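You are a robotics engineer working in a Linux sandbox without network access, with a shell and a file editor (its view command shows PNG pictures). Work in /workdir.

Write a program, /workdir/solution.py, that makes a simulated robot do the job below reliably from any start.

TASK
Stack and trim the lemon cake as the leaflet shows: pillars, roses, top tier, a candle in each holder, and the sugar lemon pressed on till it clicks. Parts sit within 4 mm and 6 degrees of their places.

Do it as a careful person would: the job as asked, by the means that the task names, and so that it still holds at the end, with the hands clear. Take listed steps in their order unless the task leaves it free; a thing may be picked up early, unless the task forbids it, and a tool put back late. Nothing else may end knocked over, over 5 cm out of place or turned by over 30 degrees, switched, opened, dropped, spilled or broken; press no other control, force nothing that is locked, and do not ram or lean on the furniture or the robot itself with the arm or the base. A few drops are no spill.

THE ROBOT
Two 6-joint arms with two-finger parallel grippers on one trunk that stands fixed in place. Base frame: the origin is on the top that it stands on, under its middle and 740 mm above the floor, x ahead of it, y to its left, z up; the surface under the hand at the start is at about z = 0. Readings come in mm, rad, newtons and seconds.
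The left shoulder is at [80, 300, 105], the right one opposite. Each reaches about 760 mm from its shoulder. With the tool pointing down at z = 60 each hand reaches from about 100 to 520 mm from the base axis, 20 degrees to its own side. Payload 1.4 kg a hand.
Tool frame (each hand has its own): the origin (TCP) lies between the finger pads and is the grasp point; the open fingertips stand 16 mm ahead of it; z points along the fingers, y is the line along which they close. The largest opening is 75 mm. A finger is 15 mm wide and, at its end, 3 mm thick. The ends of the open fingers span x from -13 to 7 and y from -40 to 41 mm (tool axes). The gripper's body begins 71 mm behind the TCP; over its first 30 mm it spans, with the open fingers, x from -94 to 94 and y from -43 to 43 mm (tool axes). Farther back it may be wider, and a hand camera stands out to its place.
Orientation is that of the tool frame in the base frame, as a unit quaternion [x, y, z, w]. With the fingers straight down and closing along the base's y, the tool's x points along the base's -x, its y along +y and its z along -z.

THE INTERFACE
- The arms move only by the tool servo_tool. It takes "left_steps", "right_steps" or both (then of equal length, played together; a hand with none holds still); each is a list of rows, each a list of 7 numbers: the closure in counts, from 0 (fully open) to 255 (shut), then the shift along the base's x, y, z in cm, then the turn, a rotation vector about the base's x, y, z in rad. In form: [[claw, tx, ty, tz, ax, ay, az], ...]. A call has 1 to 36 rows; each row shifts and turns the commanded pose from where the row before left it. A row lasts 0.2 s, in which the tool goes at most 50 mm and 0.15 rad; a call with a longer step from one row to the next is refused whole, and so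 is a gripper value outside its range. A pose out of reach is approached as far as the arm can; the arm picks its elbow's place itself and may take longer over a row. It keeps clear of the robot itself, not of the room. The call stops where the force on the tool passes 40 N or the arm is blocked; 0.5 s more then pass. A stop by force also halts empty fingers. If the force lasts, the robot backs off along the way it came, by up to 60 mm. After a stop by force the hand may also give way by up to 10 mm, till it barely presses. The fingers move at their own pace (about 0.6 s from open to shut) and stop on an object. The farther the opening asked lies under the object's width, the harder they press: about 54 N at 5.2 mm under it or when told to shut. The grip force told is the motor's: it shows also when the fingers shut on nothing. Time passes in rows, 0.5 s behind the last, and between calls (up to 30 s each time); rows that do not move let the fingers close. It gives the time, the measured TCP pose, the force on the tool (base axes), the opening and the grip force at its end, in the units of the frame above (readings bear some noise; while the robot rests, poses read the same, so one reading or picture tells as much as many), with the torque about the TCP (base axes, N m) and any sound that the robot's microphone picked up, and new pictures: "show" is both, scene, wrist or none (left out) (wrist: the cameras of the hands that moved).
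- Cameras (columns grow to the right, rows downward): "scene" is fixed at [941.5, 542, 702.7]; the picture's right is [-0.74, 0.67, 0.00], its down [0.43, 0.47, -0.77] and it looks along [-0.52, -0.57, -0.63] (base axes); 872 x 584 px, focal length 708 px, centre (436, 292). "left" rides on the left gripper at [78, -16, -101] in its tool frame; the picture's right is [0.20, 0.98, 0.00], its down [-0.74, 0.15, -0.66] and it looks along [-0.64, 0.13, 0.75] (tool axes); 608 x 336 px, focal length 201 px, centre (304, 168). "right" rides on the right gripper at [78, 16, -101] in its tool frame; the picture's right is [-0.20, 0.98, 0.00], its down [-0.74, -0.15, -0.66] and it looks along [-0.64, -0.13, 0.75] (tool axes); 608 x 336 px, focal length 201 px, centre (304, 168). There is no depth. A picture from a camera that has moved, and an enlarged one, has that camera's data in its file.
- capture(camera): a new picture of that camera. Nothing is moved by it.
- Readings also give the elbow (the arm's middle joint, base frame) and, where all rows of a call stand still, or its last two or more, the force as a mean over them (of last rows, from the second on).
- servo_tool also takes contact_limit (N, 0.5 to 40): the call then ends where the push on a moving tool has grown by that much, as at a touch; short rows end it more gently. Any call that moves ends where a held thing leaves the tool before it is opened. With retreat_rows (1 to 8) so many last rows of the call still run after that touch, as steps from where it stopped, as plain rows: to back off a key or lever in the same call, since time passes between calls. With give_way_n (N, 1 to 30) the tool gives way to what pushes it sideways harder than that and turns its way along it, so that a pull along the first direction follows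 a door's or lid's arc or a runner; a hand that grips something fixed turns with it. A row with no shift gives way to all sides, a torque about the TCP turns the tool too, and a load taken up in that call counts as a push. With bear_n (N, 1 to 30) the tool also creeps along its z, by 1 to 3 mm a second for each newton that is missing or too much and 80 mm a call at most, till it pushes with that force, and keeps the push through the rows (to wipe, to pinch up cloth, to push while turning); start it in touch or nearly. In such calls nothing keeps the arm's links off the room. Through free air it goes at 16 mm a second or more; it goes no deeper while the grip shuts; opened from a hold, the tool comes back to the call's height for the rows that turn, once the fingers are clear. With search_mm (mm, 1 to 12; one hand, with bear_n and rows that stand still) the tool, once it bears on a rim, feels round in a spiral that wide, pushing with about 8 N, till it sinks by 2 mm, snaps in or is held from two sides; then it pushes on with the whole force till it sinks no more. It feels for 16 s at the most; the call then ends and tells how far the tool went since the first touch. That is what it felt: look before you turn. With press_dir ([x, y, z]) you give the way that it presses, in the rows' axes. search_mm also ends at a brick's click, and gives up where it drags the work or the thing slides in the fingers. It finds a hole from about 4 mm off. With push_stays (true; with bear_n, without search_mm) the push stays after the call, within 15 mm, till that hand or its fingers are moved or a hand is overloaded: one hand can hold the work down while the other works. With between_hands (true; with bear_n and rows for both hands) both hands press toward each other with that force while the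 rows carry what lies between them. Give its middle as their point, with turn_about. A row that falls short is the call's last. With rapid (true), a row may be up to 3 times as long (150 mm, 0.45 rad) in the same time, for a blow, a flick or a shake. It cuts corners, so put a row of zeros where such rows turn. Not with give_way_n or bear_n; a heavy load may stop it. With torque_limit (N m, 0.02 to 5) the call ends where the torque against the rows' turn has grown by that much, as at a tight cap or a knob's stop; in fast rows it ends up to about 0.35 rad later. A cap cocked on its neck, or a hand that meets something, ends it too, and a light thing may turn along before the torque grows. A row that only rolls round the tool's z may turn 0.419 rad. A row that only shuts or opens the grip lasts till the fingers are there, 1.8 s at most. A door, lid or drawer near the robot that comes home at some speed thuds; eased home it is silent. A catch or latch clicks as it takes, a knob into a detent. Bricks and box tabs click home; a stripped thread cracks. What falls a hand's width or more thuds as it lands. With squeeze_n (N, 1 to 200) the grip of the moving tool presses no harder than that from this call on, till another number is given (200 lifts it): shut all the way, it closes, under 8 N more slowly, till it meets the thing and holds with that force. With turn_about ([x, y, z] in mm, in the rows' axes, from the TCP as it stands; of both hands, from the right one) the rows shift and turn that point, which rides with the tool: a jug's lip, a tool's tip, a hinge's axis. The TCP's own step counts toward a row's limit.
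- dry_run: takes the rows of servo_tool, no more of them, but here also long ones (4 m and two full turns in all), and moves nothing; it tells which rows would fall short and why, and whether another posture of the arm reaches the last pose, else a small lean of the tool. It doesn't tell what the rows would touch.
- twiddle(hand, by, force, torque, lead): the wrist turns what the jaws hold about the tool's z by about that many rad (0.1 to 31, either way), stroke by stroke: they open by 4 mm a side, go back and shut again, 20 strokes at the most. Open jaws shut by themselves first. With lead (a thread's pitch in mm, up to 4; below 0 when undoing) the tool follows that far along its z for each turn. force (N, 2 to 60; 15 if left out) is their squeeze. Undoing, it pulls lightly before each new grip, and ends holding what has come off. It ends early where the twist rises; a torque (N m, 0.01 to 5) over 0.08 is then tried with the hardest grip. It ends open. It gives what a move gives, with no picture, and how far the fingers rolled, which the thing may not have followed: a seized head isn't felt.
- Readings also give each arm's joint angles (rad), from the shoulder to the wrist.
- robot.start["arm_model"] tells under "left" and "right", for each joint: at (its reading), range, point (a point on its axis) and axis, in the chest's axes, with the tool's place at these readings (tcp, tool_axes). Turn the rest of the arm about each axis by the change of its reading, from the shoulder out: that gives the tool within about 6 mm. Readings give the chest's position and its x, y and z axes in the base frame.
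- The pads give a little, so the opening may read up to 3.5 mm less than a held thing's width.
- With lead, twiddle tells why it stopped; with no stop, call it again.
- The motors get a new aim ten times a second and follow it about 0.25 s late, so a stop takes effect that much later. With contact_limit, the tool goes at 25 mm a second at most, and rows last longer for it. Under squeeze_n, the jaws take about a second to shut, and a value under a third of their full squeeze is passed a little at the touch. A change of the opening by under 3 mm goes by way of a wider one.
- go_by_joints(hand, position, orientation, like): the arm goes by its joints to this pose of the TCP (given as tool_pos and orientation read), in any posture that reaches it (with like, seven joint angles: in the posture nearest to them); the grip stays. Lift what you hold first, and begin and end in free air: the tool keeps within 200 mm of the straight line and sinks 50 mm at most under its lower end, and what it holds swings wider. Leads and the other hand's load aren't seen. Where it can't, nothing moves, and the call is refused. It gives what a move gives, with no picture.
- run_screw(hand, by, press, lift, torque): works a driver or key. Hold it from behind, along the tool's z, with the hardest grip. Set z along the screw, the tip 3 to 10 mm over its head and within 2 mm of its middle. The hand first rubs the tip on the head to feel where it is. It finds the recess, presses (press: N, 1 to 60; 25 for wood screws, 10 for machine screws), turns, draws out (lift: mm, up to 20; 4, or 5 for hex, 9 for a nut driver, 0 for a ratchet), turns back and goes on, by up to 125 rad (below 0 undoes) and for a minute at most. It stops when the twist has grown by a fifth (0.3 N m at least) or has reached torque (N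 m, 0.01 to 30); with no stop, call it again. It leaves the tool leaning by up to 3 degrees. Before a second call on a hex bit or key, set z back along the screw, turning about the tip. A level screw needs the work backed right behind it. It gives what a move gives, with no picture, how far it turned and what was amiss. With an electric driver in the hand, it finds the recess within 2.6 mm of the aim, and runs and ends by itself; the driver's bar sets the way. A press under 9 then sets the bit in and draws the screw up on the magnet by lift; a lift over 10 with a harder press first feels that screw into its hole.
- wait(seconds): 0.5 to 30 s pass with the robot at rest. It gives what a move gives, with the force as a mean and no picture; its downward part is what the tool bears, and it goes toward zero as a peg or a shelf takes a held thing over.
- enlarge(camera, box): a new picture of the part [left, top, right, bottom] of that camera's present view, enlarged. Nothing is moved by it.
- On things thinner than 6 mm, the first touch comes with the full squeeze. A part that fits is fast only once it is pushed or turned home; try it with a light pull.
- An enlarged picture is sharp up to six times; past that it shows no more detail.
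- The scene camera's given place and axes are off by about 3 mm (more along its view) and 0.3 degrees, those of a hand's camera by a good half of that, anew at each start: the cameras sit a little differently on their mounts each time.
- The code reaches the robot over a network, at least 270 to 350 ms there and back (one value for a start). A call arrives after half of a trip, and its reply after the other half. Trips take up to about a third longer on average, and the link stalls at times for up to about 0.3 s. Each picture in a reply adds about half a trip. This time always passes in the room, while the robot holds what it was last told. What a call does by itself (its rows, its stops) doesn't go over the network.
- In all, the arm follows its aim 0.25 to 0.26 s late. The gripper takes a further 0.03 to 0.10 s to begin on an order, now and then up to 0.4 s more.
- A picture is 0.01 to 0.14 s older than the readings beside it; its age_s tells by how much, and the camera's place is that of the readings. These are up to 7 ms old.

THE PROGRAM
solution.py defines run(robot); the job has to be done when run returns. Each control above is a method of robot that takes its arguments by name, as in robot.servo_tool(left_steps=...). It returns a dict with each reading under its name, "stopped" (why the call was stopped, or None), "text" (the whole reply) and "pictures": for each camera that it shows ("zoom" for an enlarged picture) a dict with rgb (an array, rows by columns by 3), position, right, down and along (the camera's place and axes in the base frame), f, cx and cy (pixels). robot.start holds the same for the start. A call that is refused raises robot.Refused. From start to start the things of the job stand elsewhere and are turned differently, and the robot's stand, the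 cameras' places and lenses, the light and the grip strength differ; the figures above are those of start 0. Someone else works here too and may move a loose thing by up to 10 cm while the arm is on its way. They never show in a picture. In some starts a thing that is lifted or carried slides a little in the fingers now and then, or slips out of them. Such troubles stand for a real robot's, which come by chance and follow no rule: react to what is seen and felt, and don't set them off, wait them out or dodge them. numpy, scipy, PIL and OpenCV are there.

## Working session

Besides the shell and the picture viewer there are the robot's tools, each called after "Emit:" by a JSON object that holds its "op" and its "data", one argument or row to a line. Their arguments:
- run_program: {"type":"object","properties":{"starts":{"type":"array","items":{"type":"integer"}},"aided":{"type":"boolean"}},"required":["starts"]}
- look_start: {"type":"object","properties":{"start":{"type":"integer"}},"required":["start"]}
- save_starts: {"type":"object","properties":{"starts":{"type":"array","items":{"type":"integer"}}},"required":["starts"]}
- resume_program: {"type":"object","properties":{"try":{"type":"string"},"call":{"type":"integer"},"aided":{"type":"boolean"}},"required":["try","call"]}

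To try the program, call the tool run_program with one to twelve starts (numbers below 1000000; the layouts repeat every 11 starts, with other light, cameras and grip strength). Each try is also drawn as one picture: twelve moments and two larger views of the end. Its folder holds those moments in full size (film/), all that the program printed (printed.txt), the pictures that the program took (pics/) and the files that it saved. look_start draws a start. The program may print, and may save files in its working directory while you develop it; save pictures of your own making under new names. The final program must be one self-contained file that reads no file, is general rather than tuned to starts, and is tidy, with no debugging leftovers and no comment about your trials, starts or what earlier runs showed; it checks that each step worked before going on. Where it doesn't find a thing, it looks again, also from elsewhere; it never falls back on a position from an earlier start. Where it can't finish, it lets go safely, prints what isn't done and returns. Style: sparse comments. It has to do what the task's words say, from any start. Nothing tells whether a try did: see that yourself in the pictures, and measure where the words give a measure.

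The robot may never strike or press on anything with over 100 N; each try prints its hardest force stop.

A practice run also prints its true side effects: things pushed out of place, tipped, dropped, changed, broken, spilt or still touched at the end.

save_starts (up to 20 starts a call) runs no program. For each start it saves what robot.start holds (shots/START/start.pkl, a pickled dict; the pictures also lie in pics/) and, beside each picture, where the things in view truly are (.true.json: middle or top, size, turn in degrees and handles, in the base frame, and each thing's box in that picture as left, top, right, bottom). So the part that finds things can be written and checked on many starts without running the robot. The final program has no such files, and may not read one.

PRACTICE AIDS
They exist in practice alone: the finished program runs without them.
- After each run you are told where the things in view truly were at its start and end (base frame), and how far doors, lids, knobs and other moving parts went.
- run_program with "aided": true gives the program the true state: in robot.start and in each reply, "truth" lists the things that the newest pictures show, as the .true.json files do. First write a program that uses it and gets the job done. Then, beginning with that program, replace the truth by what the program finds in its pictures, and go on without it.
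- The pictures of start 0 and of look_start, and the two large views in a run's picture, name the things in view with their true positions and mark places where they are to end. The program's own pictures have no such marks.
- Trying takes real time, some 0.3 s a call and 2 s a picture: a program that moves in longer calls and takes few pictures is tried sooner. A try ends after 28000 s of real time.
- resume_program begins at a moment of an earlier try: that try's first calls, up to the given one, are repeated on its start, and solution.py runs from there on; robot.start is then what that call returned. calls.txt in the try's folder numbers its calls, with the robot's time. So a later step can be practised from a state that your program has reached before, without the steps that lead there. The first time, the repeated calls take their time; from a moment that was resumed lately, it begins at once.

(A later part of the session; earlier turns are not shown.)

```bash
cd /workdir && wc -l src/*.py && cat dev/build.sh dev/mk.sh && cat dev/ed.py
```

```text
  230 src/a_geom.py
  429 src/b_world.py
   86 src/c_survey.py
  288 src/d_plan.py
  101 src/e_arm.py
  223 src/f_sight.py
  394 src/g_job.py
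 1751 total
#!/bin/bash
# build.sh            -> clean solution.py (lines marked '# dev' left out)
# build.sh extras...  -> solution.py with the dev lines and the extras ; dev/core.py always has the dev lines
cd /workdir; cat src/[a-z]_*.py > dev/core.py; printf '\n\ndef note(*words):\n    pass\n' >> dev/core.py
if [ $# = 0 ]; then cat src/[a-z]_*.py | grep -v '  # dev$' > solution.py; else cat dev/core.py "$@" > solution.py; fi
#!/bin/bash
# mk.sh exp.py -> solution.py = program + exp (own run) + logging
cd /workdir; bash dev/build.sh "$@" dev/dbg.py dev/log.py
def edit(path, *pairs):
    s=open(path).read()
    for a,b in pairs:
        if isinstance(a,tuple):
            i=s.index(a[0]); j=len(s) if a[1] is None else s.index(a[1],i); s=s[:i]+b+s[j:]
        else:
            assert s.count(a)==1,(path,a,s.count(a)); s=s.replace(a,b)
    open(path,'w').write(s)
```

```bash
cd /workdir && cat src/f_sight.py
```

```text
# ---------------------------------------------------------------- looking

class Sight:
    """Takes the pictures that keep the estimate right."""

    def __init__(self, robot, world):
        self.robot, self.world = robot, world
        self.wide = dict(robot.start['pictures'])
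        self.gains = {name: white_balance(picture['rgb']) for name, picture in self.wide.items()}
        self.leaflet_fit = 0
        self.first = None

    def balanced(self, name, picture):
        return dict(picture, rgb=np.uint8(np.minimum(picture['rgb'] * self.gains[name] + .5, 255)))

    def capture(self, name):
        self.wide[name] = self.balanced(name, self.robot.capture(camera=name)['pictures'][name])
        return self.wide[name]

    def zoom(self, name, points, most):
        wide = self.wide[name]
        box = zoom_box(wide, project(wide, apply(inverse(self.world.camera(name, wide)), points)), most)
        return self.balanced(name, self.robot.enlarge(camera=name, box=box)['pictures']['zoom'])

    def extent(self, key):
        if key in BOARDS:
            return apply(self.world.pose(key), grid(*(BOARDS[key] + [[-15, -15, 0], [15, 15, 50]]).T))
        radius, height = {'cake': (115, 130), 'tier': (75, 85), 'lemon': (60, 40)}[key]
        return apply(self.world.pose(key), np.vstack([ring(radius, 8, 0), ring(radius / 2, 8, height)]))

    def follow_leaflet(self, picture):
        place, fit = find_leaflet(self.world, picture, self.world.leaflet)
        if fit < .85 * self.leaflet_fit:
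            place, fit = find_leaflet(self.world, picture)
        note('leaflet', place, fit)  # dev
        if fit > .85 * self.leaflet_fit:
            self.world.leaflet, self.leaflet_fit = place, max(fit, self.leaflet_fit)

    def sweep(self, name, picture, key, span):
        turns = np.radians(np.arange(-40, 41, 10)) if key in BOARDS else [0]
        sweep_place(self.world, name, picture, key, span, 10, turns)

    def pin_down(self, name, key):
        """Refines a roughly known place in an enlarged picture; tells whether the thing is there."""
        world = self.world
        most, step = {'cake': (90, 4), 'tier': (45, 3), 'lemon': (0, 1)}.get(key, (10, 2))
        picture = self.zoom(name, self.extent(key), 5)
        sweep_place(world, name, picture, key, 15, 3, np.radians(np.arange(-most, most + 1, step)))
        sweep_place(world, name, picture, key, 3, 1, np.radians(np.arange(-2, 3)) if most else [0])
        world.reset(key, world.x[world.at[key]].copy(), [30, 30, .3 if most else .01])
        share, amount = world.share(world.observe(name, picture, key, False), key)
        note('pin', name, key, share, amount, world.x[world.at[key]])  # dev
        return share > .6 and amount > 25

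    def find(self, name, key):
        """Searches a camera's view for a thing that may have been moved; tells whether it was found."""
        saved = self.world.save()
        self.sweep(name, self.capture(name), key, 130)
        if self.pin_down(name, key):
            return True
        self.world.restore(saved)
        return False

    def moved(self):
        """The loose things that the scene camera does not see where they should be."""
        world, picture = self.world, self.capture('scene')
        self.follow_leaflet(picture)
        saved = world.save()
        seen = world.observe('scene', picture, search=False)
        world.restore(saved)
        keys = ['cake', 'tray', 'block'] + [kind for kind in ('tier', 'lemon') if world.stock[kind][0].filled]
        shares = {key: world.share(seen, key) for key in keys}
        note('check', ' '.join('%s %.2f/%d' % (key, *v) for key, v in shares.items()))  # dev
        return [key for key, (share, amount) in shares.items() if share < .55 and amount > 10]

    def look(self, hand, slot, radius=45):
        """Improves the estimate from a hand's view of a slot; tells whether the part that it holds has slid."""
        world, T = self.world, self.world.pose(slot)
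        around = ring(95 if slot.kind == 'tier' else radius, 8, -PILLAR_HEIGHT if slot in world.goal['tier'] else 0)
        points = [apply(T, np.vstack([around, (KINDS[slot.kind].height + 10) * UP])),
                  apply(world.tool(hand), grid([7], (-22, 22), (16, -10)))]
        picture = self.zoom(hand, np.vstack(points), 3.2)
        key = slot.kind if slot.filled and slot.kind in world.at and slot is not world.askew else slot.carrier
        key = 'cake' if world.belongs(slot, 'cake') else key
        saved = world.save()
        for astray, shifted in ((0, 0), (4, 0), (3, 4)):
            world.restore(saved)
            world.loosen(('wobble', hand), six(astray, .003 * astray))
            if key in world.at:
                world.loosen(key, np.array([1, 1, .01]) * shifted)
            prior = world.save()
            seen = world.observe(hand, picture)
            share, amount = world.share(seen, key)
            note('look', hand, share, amount, *world.share(seen, ('held', hand)), *world.share(seen, slot))  # dev
            if share > .6 or amount < 25:
                return hand in world.held and self.slid(hand, slot, picture, prior, world.share(seen, ('held', hand)))
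        world.restore(saved)
        raise Trouble(f'the place of the {slot.kind} is not seen where it should be')

    def slid(self, hand, slot, picture, prior, found):
        """Tries whether a picture fits better if the held part has slid in the fingers."""
        world, kind = self.world, KINDS[slot.kind]

        def axis():
            return apply(inverse(world.lens(hand)) @ world.in_hand(hand), np.outer([kind.tip, kind.height], UP))
        steady, before = world.save(), axis()
        for amount in (2, 6) if found[0] < .5 else (2,):
            world.restore(prior)
            world.loosen_grip(hand, amount)
            share, count = world.share(world.observe(hand, picture), ('held', hand))
            shift = (norm(np.cross(before, axis())) / norm(before)).max()
            note('grip', *found, share, count, shift)  # dev
            if share > .55 and share * count > max(10, 1.03 * found[0] * found[1] + 3) and shift > 1:
                note('SLID', axis() - before)  # dev
                self.look_across(hand, slot)
                return norm(axis() - before).max() > 3
        world.restore(steady)
        if found[0] < .35 and found[1] > 40:
            raise Trouble(f'the {slot.kind} is not seen in the fingers')
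        return False

    def look_across(self, hand, slot, doubt=1.):
        """Adds the scene camera's view of a held part, which tells how far that is from the hand's camera."""
        world, held = self.world, ('held', hand)
        points = [apply(world.pose(held), part_points(slot.kind)), apply(world.pose(slot), ring(45, 8, -20))]
        picture = self.zoom('scene', np.vstack(points), 6)
        saved = world.save()
        before = world.pose(held)  # dev
        world.loosen_grip(hand, doubt)
        seen = world.observe('scene', picture)
        share, amount = world.share(seen, held)
        note('ACROSS', share, amount, (world.pose(held) - before) @ [0, 0, KINDS[slot.kind].tip, 1])  # dev
        if share < .55 or amount < 12:
            world.restore(saved)

    def fit_alone(self, name, picture, slot, doubt):
        """Lets the part in a slot leave its seat to fit a picture; tells the share found and how much is in view."""
        self.world.askew = slot
        self.world.reset('lean', 0, doubt)
        return self.world.share(self.world.observe(name, picture, slot), slot)

    def astray(self, name, slots):
        """Those of some filled slots whose parts a camera does not see sitting home."""
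        world, bad = self.world, []
        key = slots[0].carrier if slots[0].carrier in BOARDS else 'cake'
        points = [apply(world.pose(slot), part_points(slot.kind)) for slot in slots]
        picture = self.zoom(name, np.vstack([*points, self.extent(key)]), 6)
        saved, askew = world.save(), world.askew
        world.loosen(key, [1, 1, .01])
        world.observe(name, picture)
        fitted = world.save()
        for slot in slots:
            share, amount = self.fit_alone(name, picture, slot, [.5, .5, 5, .04, .04, .001])
            lean = world.x[world.at['lean']]
            note('INSPECT', slot, name, share, amount, lean[:3], np.degrees(lean[3:5]))  # dev
            if amount >= 25 and (share < .3 or lean[2] > 3.2 or norm(lean[3:5]) > .14):
                bad.append(slot)
            world.askew = askew
            world.restore(fitted)
        world.restore(saved)
        return bad

    def strangers(self, name, kind):
        """Points at which a camera newly sees the colour of a kind, though nothing known has it there."""
        world, picture = self.world, self.capture(name)
        main = max(SHAPES[kind], key=lambda piece: piece.size ** 2 * np.ptp(piece.points[:, 2]))
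        rgb = cv2.GaussianBlur(np.float32(picture['rgb']), (0, 0), .8)
        odd = likeness(main.colour, rgb) > .4
        if name == 'scene':
            before = cv2.GaussianBlur(np.float32(self.first['rgb']), (0, 0), .8)
            odd &= norm(rgb - before * np.median(rgb / (before + 1), axis=(0, 1))) > 22
        odd, camera = np.uint8(odd), world.camera(name, picture)
        known = [(piece, world.pose(thing)) for thing, pieces in world.things(name) for piece in pieces]
        for piece, T in known + [(LEAFLET, planar(world.leaflet) @ LEAFLET_AXES)]:
            line = outline(picture, piece, inverse(camera) @ T)
            if line and len(line[0]) and piece.colour in (main.colour, None):
                cv2.fillConvexPoly(odd, np.int32(project(picture, line[0]) + 3 * line[1]), 0)
        _, _, sizes, middles = cv2.connectedComponentsWithStats(cv2.morphologyEx(odd, cv2.MORPH_CLOSE, np.ones((3, 3))))
        points = []
        for k in 1 + np.argsort(-sizes[1:, 4])[:12]:
            ray = camera[:3, :3] @ np.r_[(middles[k] - (picture['cx'], picture['cy'])) / picture['f'], 1]
            if sizes[k, 4] > 25 and ray[2] < 0:
                line = camera[:3, 3] + np.outer((np.arange(200, -1, -1) - camera[2, 3]) / ray[2], ray)
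                point = next(p for p in line if p[2] - min(main.size, 25) <= world.floor(p))
                if 100 < point[0] < 700 and abs(point[1]) < 650:
                    points.append(point)
        return points[:3]

    def find_loose(self, name, kind, poses):
        """Tries a part at some rough poses, and adds the one that fits, if any, to the stock."""
        world, saved = self.world, self.world.save()
        picture = self.zoom(name, np.vstack([apply(T, 1.6 * part_points(kind)) for T, _, _ in poses]), 6)
        best = 0, None, saved
        for T, depth, floor in poses:
            slot = Slot(kind, 'room', T[:3, 3], depth, T[:3, :3], floor)
            world.stock[kind].append(slot)
            share, amount = self.fit_alone(name, picture, slot, [4, 4, 1.5, .08, .08, .15])
            world.stock[kind].remove(slot)
            if share > .55 and amount > 25 and share > best[0]:
                best = share, slot, world.save()
            world.restore(saved)
        world.restore(best[2])
        world.askew = best[1]
        note('STRAY', name, kind, best[0], *([world.pose(best[1])[:3, 3], world.pose(best[1])[:3, 2]] if best[1] else []))  # dev
        if best[1]:
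            world.stock[kind].append(best[1])
        return best[1] is not None

    def search(self, name, kind):
        """Searches a camera's view for a part that lies loose."""
        shape = np.vstack([*(piece.points for piece in SHAPES[kind]), KINDS[kind].tip * UP])
        radius, low, high = np.array([piece.drum for piece in SHAPES[kind] if piece.drum]).T
        middle = np.average((low + high) / 2, weights=radius * (high - low)) * UP
        attitudes = [turn(2, heading) @ turn(1, tilt) for tilt in KINDS[kind].rests
                     for heading in np.arange(0, 2 * np.pi if tilt else np.pi / 2, .3)]
        for point in self.strangers(name, kind):
            floor = self.world.floor(point)
            poses = [frame([*(point - R @ middle)[:2], floor - (shape @ R[2]).min()], R) for R in attitudes]
            if self.find_loose(name, kind, [(T, 12, floor) for T in poses]):
                return True
        return False
```

```bash
cd /workdir && sed -n 1,330p src/g_job.py
```

```text
# ---------------------------------------------------------------- the job

class Errand:
    """One carry: a hand takes the part in `source`, at a pitch and heading, and brings it to `target`."""

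    def __init__(self, hand, source, target, pitch, heading):
        self.hand, self.source, self.target, self.pitch, self.heading = hand, source, target, pitch, heading
        self.failures = 0


class Job:
    def __init__(self, robot):
        self.world = World(robot.start)
        self.planner, self.sight = Planner(self.world), Sight(robot, self.world)
        self.arms = {hand: Arm(robot, self.world, hand) for hand in HANDS}
        self.bare_sag = None
        self.clear_at = {}
        self.setbacks = Trouble, robot.Refused, ValueError

    def travel(self, hand, goal, opening=None, squeeze_past=10):
        arm = self.arms[hand]
        if opening is not None:
            arm.opening = opening
        path, lack = self.planner.way(hand, goal, max(self.world.width[hand], arm.opening))
        note('travel', hand, lack)  # dev
        if lack > squeeze_past:
            raise Trouble(f'the {hand} arm has no free way')
        if not arm.move(path, FAST if lack < 10 else STEADY, .7):
            raise Trouble(f'the {hand} arm was stopped on its way')

    def park(self, *hands):
        for hand in hands:
            if norm(self.world.q[hand] - PARKED[hand]) > .1:
                self.travel(hand, PARKED[hand], squeeze_past=22)

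    def view(self, hand, point, opening=None):
        self.park(HANDS[hand == 'left'])
        self.travel(hand, self.planner.viewpoint(hand, point), opening)

    def approach(self, hand, slot, low, opening=None):
        """Brings a hand to a lookout above the tool frame `low` and makes sure that all is as it was."""
        self.park(HANDS[hand == 'left'])
        width = self.world.width[hand] if opening is None else opening
        self.travel(hand, self.planner.lookout(hand, low, width, self.planner.obstacles(slot)), opening)
        if self.resurvey():
            raise Changed('something was moved')
        self.clear_at[hand] = low[2, 3]
        self.check(hand, slot, 60)

    def check(self, hand, slot, radius=45):
        """Looks at a slot from above it, and ends the step if its plan no longer holds."""
        if self.sight.look(hand, slot, radius):
            raise Changed(f'the {slot.kind} slid in the fingers')
        if self.arms[hand].leaning and self.planner.berth[hand] < 8:
            self.planner.berth[hand] += 4
            raise Trouble(f'the {hand} arm touches the leaflet')

    def withdraw(self, hand, speed=STEADY):
        """Rises straight out from among the parts, then on to a lookout."""
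        world, arm = self.world, self.arms[hand]
        rise = self.clear_at.pop(hand) - world.tool(hand)[2, 3]
        if rise > 2:
            top = raised(world.tool(hand), rise)
            arm.straight(top, speed, .7)
            if arm.miss(top)[2] < -3:
                arm.settle(top, 3, tries=3)
        goal = self.planner.lookout(hand, world.tool(hand), world.width[hand], self.planner.obstacles())
        arm.move([goal], STEADY, .7)

    def locate(self, key):
        """Finds a thing with the scene camera, then with the arms out of its way, then from the hands."""
        if self.sight.find('scene', key):
            return
        self.park(*HANDS)
        if self.sight.find('scene', key):
            return
        for hand in HANDS:
            self.view(hand, self.sight.extent(key).mean(0))
            if self.sight.find(hand, key):
                return
        raise Trouble(f'the {key} was not found')

    def survey(self):
        world, sight = self.world, self.sight
        picture = sight.first = sight.capture('scene')
        middles = {'cake': (450, 0), 'tray': (480, 320), 'block': (420, -260)}
        for key, middle in middles.items():
            world.reset(key, (*middle, np.pi / 2), [30, 30, .3])
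        for key in middles:
            sight.sweep('scene', picture, key, 260)
        sight.follow_leaflet(picture)
        for key in (*middles, 'tier', 'lemon'):
            saved = world.save()
            if not sight.pin_down('scene', key):
                world.restore(saved)
                self.locate(key)

    def resurvey(self):
        """Finds again whatever has been moved; tells whether anything was."""
        moved = self.sight.moved()
        before = [self.world.pose(key) for key in moved]
        for key in moved:
            self.locate(key)
        return any(abs(inverse(T) @ self.world.pose(key) - np.eye(4)).max() > 2 for key, T in zip(moved, before))

    def get_bearings(self, hand):
        """Two looks from high up, which tell how the arm and its camera are off."""
        world, sight = self.world, self.sight
        for key in ('tray' if hand == 'left' else 'block', 'cake'):
            for _ in range(3):
                self.view(hand, sight.extent(key).mean(0), None if hand in world.held else 40)
                self.resurvey()
                saved = world.save()
                fingers = apply(world.tool(hand), grid([7], (-30, 30), (16, -15)))
                picture = sight.zoom(hand, np.vstack([sight.extent(key), fingers]), 2)
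                share = world.share(world.observe(hand, picture), key)
                note('bearings', hand, key, share)  # dev
                if share[0] > .6:
                    break
                world.restore(saved)
            else:
                raise Trouble(f'the {hand} camera does not see the {key}')

    def pick(self, hand, slot, pitch, heading):
        world, arm, kind = self.world, self.arms[hand], KINDS[slot.kind]

        def grasp(height=0.):
            return raised(self.planner.grasps(slot, kind.grip(pitch), heading)[0], height)
        self.approach(hand, slot, grasp(slot.depth + 6), kind.width + PICK_GAP)
        arm.move([world.joints(hand, grasp(slot.depth + 6))], STEADY, .5)
        self.check(hand, slot)
        arm.settle(grasp(slot.depth + 6), 1.5)
        arm.straight(grasp(1), STEADY, .5)
        if arm.settle(grasp(), .9, tries=3) > 4:
            raise Trouble(f'the fingers did not get down to the {slot.kind}')
        note('at grasp', arm.miss(grasp()))  # dev
        arm.grip(0, squeeze_n=kind.squeeze)
        if not .6 * kind.width < world.width[hand] < kind.width + 2:
            raise Trouble(f'the grasp missed the {slot.kind}')
        if slot is world.askew:
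            world.loosen('lean', [1, 1, .5, .02, .02, .05])
        elif slot.kind in world.at:
            world.loosen(slot.kind, [1, 1, .005])
        self.sight.look(hand, slot)
        grip = inverse(world.tool(hand)) @ world.pose(slot)
        note('grasped', world.width[hand], (grip @ [0, 0, kind.height, 1])[:3], grip[1, 2])  # dev
        grip = nudge(np.r_[0, 0, 0, np.cross(grip[:3, 2], [0, -1, 0]) * grip[1, 2]]) @ grip
        grip[1, 3] = 0
        world.take(hand, slot.kind, grip, [.6, .6, .6, .015, .015, .02 if slot.kind == 'tier' else .001])
        world.empty(slot)
        self.bare_sag = arm.sag.copy()
        self.clear_at[hand] = world.tool(hand)[2, 3] + slot.depth + 6
        self.withdraw(hand, SLOW)

    def place(self, hand, slot):
        world, arm, kind = self.world, self.arms[hand], KINDS[slot.kind]
        cost, heading = self.planner.drop(hand, slot)
        note('place', cost)  # dev
        if not np.isfinite(cost):
            raise Trouble(f'there is no room to set the {slot.kind} down')
        aside = np.zeros(3)

        def seat(height=0.):
            part = frame(aside + height * UP) @ world.pose(slot) @ planar([0, 0, heading])
            return part @ inverse(world.in_hand(hand))
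        self.approach(hand, slot, seat(slot.depth + 6))
        arm.move([world.joints(hand, seat(slot.depth + 9))], STEADY, .5)
        self.check(hand, slot)
        if slot.kind in world.at:
            self.sight.look_across(hand, slot, .5)
        for ahead in (0, 0, 2.5, -2.5):
            aside[:] = ahead * np.cross(world.tool(hand)[:3, 1], UP)
            self.line_up(hand, slot, seat)
            if self.insert(hand, slot, seat):
                break
            arm.straight(seat(slot.depth + 6), SLOW, 0)
            world.loosen_grip(hand, .7)
            self.sight.look(hand, slot)
            self.sight.look_across(hand, slot)
        else:
            raise Trouble(f'the {slot.kind} does not go in')
        slot.filled = True
        if slot.kind in world.at:
            world.reset(slot.kind, 0, [.6, .6, .015])
        self.let_go(hand, kind.width + DROP_GAP, slot.depth / 2 + 10)

    def let_go(self, hand, opening, rise):
        del self.world.held[hand]
        self.arms[hand].grip(opening)
        self.clear_at[hand] = self.world.tool(hand)[2, 3] + rise
        self.withdraw(hand)

    def tip(self, hand):
        """The lower end of a held part, in the tool frame."""
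        return (self.world.in_hand(hand) @ [0, 0, KINDS[self.world.held[hand][0]].tip, 1])[:3]

    def line_up(self, hand, slot, seat):
        arm = self.arms[hand]
        for _ in range(4):
            arm.settle(seat(slot.depth + 3.5), .5, self.tip(hand), 3)
            self.check(hand, slot)
            miss = arm.miss(seat(slot.depth + 3.5), self.tip(hand))
            note('hover', miss)  # dev
            if norm(miss[:2]) < .8 and abs(miss[2]) < 2:
                return
        if norm(miss[:2]) > 2.5:
            raise Trouble(f'the {slot.kind} could not be lined up')

    def insert(self, hand, slot, seat):
        """Lowers a lined-up part gently; tells whether it went home."""
        arm = self.arms[hand]

        def short(height):
            return arm.miss(seat(height), self.tip(hand))[2]
        entered = slot.depth - 6
        arm.straight(seat(entered), SLOW, 0)
        if short(entered) > 2:
            arm.straight(seat(entered - 2), SLOW, 0)
        note('entered', arm.miss(seat(entered), self.tip(hand)), arm.reply[hand + '_ft_force'])  # dev
        if short(entered) > 3:
            self.sight.look(hand, slot)
            if short(entered) > 2.5:
                return False
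        if slot.kind == 'tier':
            arm.sag = self.bare_sag.copy()
        snaps, arm.clicked = slot in self.world.goal['lemon'], False
        for push in range(0, 28 if snaps else 7, 3):
            clicked = arm.clicked
            arm.straight(seat(-push), SLOW, 0)
            note('seated', push, arm.miss(seat(), self.tip(hand)), arm.reply[hand + '_ft_force'])  # dev
            if clicked if snaps else short(0) < 1.5:
                break
        if snaps:
            arm.straight(seat(), SLOW, 0)
        self.sight.look(hand, slot)
        note('home', short(0))  # dev
        return arm.clicked if snaps else short(0) < 3 and norm(arm.miss(seat(), self.tip(hand))[:2]) < 4

    def plan(self, goal, later):
        """The next carry toward `goal`: of a part that lies loose or waits on its way, else of one in stock."""
        stock = self.world.stock[goal.kind]
        free = [slot for slot in later if not slot.filled]
        loose = [slot for slot in stock if slot.carrier == 'room']
        choices = [(loose, free + [slot for slot in stock if not slot.filled]),
                   ([slot for slot in later if slot.filled], []), ([slot for slot in stock if slot.filled], free)]
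        for sources, spare in choices:
            carry = sources and self.planner.route(sources, goal, spare)
            if carry:
                return Errand(*carry)
        return None

    def carry(self, errand, places):
        """Runs an errand; after two failures the part goes to whichever free place is easiest."""
        if not self.world.held:
            self.pick(errand.hand, errand.source, errand.pitch, errand.heading)
        if errand.failures > 1:
            errand.target = self.planner.refuge(errand.hand, [slot for slot in places if not slot.filled])
        self.place(errand.hand, errand.target)

    def get_clear(self, hand):
        if hand not in self.world.held and self.arms[hand].opening == 0:
            self.arms[hand].grip(min(75, self.world.width[hand] + PICK_GAP))
        if hand in self.clear_at:
            self.withdraw(hand, SLOW)

    def recover(self, errand, trouble):
        """Gets the hand clear after an errand has failed, and finds out anew where everything is."""
        world, hand = self.world, errand.hand
        self.get_clear(hand)
        if isinstance(trouble, Changed):
            return
        errand.failures += 1
        self.planner.failures.append((hand, errand.target if world.held else errand.source, errand.pitch))
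        self.park(*HANDS)
        self.resurvey()
        world.unlearn(hand)
        for key in ('cake', *BOARDS):
            world.observe('scene', self.sight.zoom('scene', self.sight.extent(key), 5))
        self.get_bearings(hand)
        if world.held and errand.failures > 3:
            self.lay_down(hand)
        if errand.source.carrier == 'room':
            world.empty(errand.source)
        elif errand.source.filled:
            self.inspect([errand.source])

    def nearest_hand(self, point):
        return min(HANDS, key=lambda hand: norm(point - self.world.base[hand]))

    def inspect(self, slots):
        """Counts as empty those slots whose parts neither the scene camera nor a hand's sees sitting home."""
        self.park(*HANDS)
        for slot in self.sight.astray('scene', slots) if slots else []:
            point = self.world.pose(slot)[:3, 3]
            hand = self.nearest_hand(point)
            self.view(hand, point)
            if self.sight.astray(hand, [slot]):
                self.world.empty(slot)

    def seek(self, kind):
        """Looks for a lost part: in the places for its kind, then all over the table, then from the hands."""
        world, sight = self.world, self.sight
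        self.park(*HANDS)
        for slot in world.slots(kind):
            if slot.ready():
                T = world.pose(slot)
                if sight.find_loose('scene', kind, [(raised(T, rise), slot.depth, T[2, 3]) for rise in (0, 4, 8, 12)]):
                    return
        if sight.search('scene', kind):
            return
        for hand, key in (('left', 'tray'), ('left', 'cake'), ('right', 'block'), ('right', 'cake')):
            self.view(hand, world.pose(key)[:3, 3])
            if sight.search(hand, kind):
                return

    def fill(self, goal, later):
        """Brings a part to `goal`, if need be by way of one of the places that are filled `later`."""
        world, errand = self.world, None
        for _ in range(10):
            if goal.filled:
                return
            try:
                if not world.held:
                    if world.lost(goal.kind):
                        self.seek(goal.kind)
                    errand = self.plan(goal, later)
                    if not errand:
                        return
```

```bash
cd /workdir && sed -n 330,400p src/g_job.py; cat src/e_arm.py; sed -n 1,40p src/a_geom.py
```

```text
                        return
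                self.carry(errand, [*world.stock[goal.kind], *later, goal])
            except self.setbacks as trouble:
                note('TROUBLE', trouble)  # dev
                if errand:
                    with contextlib.suppress(*self.setbacks):
                        self.recover(errand, trouble)
        if world.held:
            raise Trouble(f'the {goal.kind} could not be set down')

    def mount(self, kind):
        """Fills all places of one kind, those that are hardest to get at first, and inspects the cake."""
        world = self.world
        side = world.base['right' if world.stock[kind][0].carrier == 'block' else 'left']
        for _ in range(3):
            goals = [slot for slot in world.goal[kind] if slot.ready()]
            if not goals:
                return
            goals.sort(key=lambda slot: -norm(world.pose(slot)[:2, 3] - side[:2] * [1, .4]))
            for index, goal in enumerate(goals):
                self.fill(goal, goals[index + 1:])
            self.inspect([slot for slots in world.goal.values() for slot in slots if slot.filled])

    def lay_down(self, hand):
        """Lowers a part that cannot be placed onto a free spot of the table, and lets go."""
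        low = self.planner.resting_place(hand)
        self.travel(hand, self.world.joints(hand, raised(low, 30)))
        self.arms[hand].straight(low, SLOW, 0)
        self.let_go(hand, KINDS[self.world.held[hand][0]].width + 20, 40)

    def give_up(self):
        """Leaves both hands empty and clear, as far as that can be done without harm."""
        for hand in HANDS:
                self.get_clear(hand)
                if hand in self.world.held:
                    self.lay_down(hand)
                self.park(hand)

    def work(self):
        for hand, arm in self.arms.items():
            up = np.maximum(self.world.q[hand] - [0, .25, 0, 0, 0, 0], JOINT_LOW + .1)
            arm.move([up, PARKED[hand]], FAST, .7)
        self.survey()
        for hand in HANDS:
            self.get_bearings(hand)
        for kind in self.world.goal:
            self.mount(kind)

    def run(self):
        try:
            self.work()
        except Exception as error:
            note(traceback.format_exc())  # dev
            print('Stopped:', error)
            self.give_up()
        for kind, slots in self.world.goal.items():
            missing = sum(not slot.filled for slot in slots)
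            if missing:
                print(f'Not done: {kind} ({missing} of {len(slots)} not in place)')


def run(robot):
    Job(robot).run()


# ---------------------------------------------------------------- moving

PLAY = np.array([2.4, 5.2, 4.8, 4.4, 4.2, 2.8]) / 1000
AIM_LOW, AIM_HIGH = JOINT_LOW - [0, 1, .1, -.012, -.008, -.008], JOINT_HIGH - [0, 0, 0, .012, .008, .008]
PARKED = {'left': np.array([.75, .05, 1.45, 1.2, 0, 0]), 'right': np.array([-.75, .05, 1.45, 1.2, 0, 0])}
FAST, STEADY, SLOW = 32., 12., 5.


class Arm:
    """Moves one arm by its joints, allowing for their sag and for the play that friction gives them."""

    def __init__(self, robot, world, hand):
        self.robot, self.world, self.hand = robot, world, hand
        self.aim = forward(world.base[hand], world.q[hand])
        self.sag = np.zeros(6)
        self.opening = world.width[hand]
        self.clicked = self.leaning = self.adrift = False
        self.reply = robot.start

    def send(self, rows, **options):
        world, hand = self.world, self.hand
        claw = float(np.clip(255 * (1 - self.opening / 75), 0, 255))
        steps = [[claw, *map(float, row)] for row in rows]
        adrift, self.adrift = self.adrift, True
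        reply = self.reply = self.robot.servo_tool(**{hand + '_steps': steps}, **options)
        world.read(reply)
        self.clicked |= bool(re.search('heard:.*(snap|click)', reply['text']))
        self.leaning = 'leant on' in reply['text']
        done = not reply['stopped'] and 'out of reach' not in reply['text']
        self.adrift = adrift or not done
        if hand in world.held and self.opening == 0 and world.width[hand] < .4 * KINDS[world.held[hand][0]].width:
            raise Trouble(f'the {world.held.pop(hand)[0]} slipped out of the fingers')
        return done

    def command(self, q):
        """The tool frame to ask for so that the motors come to read q."""
        return forward(self.world.base[self.hand], np.clip(q + self.sag, AIM_LOW, AIM_HIGH))

    def anchor(self):
        """Sets the commanded pose to where the arm stands, as a call that was cut short leaves it unknown."""
        self.aim = self.command(self.world.q[self.hand])
        orientation = Rotation.from_matrix(self.aim[:3, :3]).as_quat().tolist()
        posture = [float(angle) for angle in self.reply[self.hand + '_joint angles']]
        try:
            self.world.read(self.robot.go_by_joints(hand=self.hand, position=self.aim[:3, 3].tolist(),
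                                                    orientation=orientation, like=posture))
            self.adrift = False
        except self.robot.Refused:
            note('REPLY anchor refused')  # dev
            self.sag = np.zeros(6)
            self.aim = self.command(self.world.q[self.hand])

    def grip(self, opening, **options):
        self.opening = opening
        self.send([np.zeros(6)], **options)

    def move(self, path, speed, learn=1.):
        """Goes through motor readings at `speed` mm a row; `learn` is how much of the miss counts as sag."""
        if self.adrift:
            self.anchor()
        corners = np.array([self.world.q[self.hand], *path])
        dense = np.vstack([corners[:1]] + [np.linspace(a, b, 13)[1:] for a, b in zip(corners, corners[1:])])
        T = forward(self.world.base[self.hand], dense)
        turns = norm(rotvec(T[1:, :3, :3] @ np.swapaxes(T[:-1, :3, :3], 1, 2)))
        length = np.r_[0, np.cumsum(np.maximum(norm(np.diff(T[:, :3, 3], axis=0)), 300 * turns) + 1e-6)]
        count = int(length[-1] / speed) + 1
        pace = np.ones(count) if count < 3 else np.r_[.4, np.ones(count - 1), .6, .25]
        marks = np.cumsum(pace) / pace.sum() * length[-1]
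        rows, before, side = [], corners[0], 0
        for q in np.array([np.interp(marks, length, column) for column in dense.T]).T:
            side, before = np.clip(side + (q - before) / .005, -1, 1), q
            aim = self.command(q + PLAY * side)
            row = np.r_[(aim - self.aim)[:3, 3] / 10, rotvec(aim[:3, :3] @ self.aim[:3, :3].T)]
            parts = int(max(norm(row[:3]) / 4.9, norm(row[3:]) / .145)) + 1
            rows, self.aim = rows + [row / parts] * parts, aim
        if not all(self.send(rows[k:k + 36]) for k in range(0, len(rows), 36)):
            return False
        self.sag = np.clip(self.sag + learn * (corners[-1] - self.world.q[self.hand]), -.1, .1)
        return True

    def miss(self, T, point=np.zeros(3)):
        """How far a point of the tool stands from where it would with the tool at T."""
        return (apply(self.world.tool(self.hand), point[None]) - apply(T, point[None]))[0]

    def settle(self, T, within, point=np.zeros(3), tries=4, speed=STEADY):
        for _ in range(tries):
            if norm(self.miss(T, point) * [1, 1, .7]) < within:
                break
            if not self.move([self.world.joints(self.hand, T)], speed, .4):
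                break
        return norm(self.miss(T, point))

    def straight(self, T, speed, learn):
        """Goes to T along a straight line."""
        now = self.world.tool(self.hand)
        t = np.linspace(0, 1, 5)[1:, None]
        turns = Rotation.from_rotvec(t * rotvec(T[:3, :3] @ now[:3, :3].T)).as_matrix()
        line = frame(now[:3, 3] + t * (T - now)[:3, 3], turns @ now[:3, :3])
        return self.move(self.world.joints(self.hand, line), speed, learn)
"""Stacks and trims the lemon cake: pillars, roses, top tier, holders with candles, sugar lemon.

Outlines in the pictures keep one estimate of where the things and the hands truly are. Every part is
carried along a planned, collision-free way, lined up over its place by sight and checked afterwards.
Lengths are in mm, angles in rad.
"""
import contextlib
import itertools
import re
import traceback  # dev

import cv2
import numpy as np
from scipy.spatial import ConvexHull
from scipy.spatial.transform import Rotation

HANDS = ('left', 'right')
UP = np.array([0., 0., 1.])


class Trouble(Exception):
    """A step that did not work."""


class Changed(Trouble):
    """A thing has moved and was found again, so the step has to be planned anew."""


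# ---------------------------------------------------------------- geometry

def norm(v):
    return np.linalg.norm(v, axis=-1)


def turn(axis, angle):
    c, s = np.cos(angle), np.sin(angle)
    i, j = (axis + 1) % 3, (axis + 2) % 3
    R = np.zeros(np.shape(angle) + (3, 3))
    R[..., axis, axis], R[..., i, i], R[..., j, j], R[..., j, i], R[..., i, j] = 1, c, c, s, -s
    return R
```

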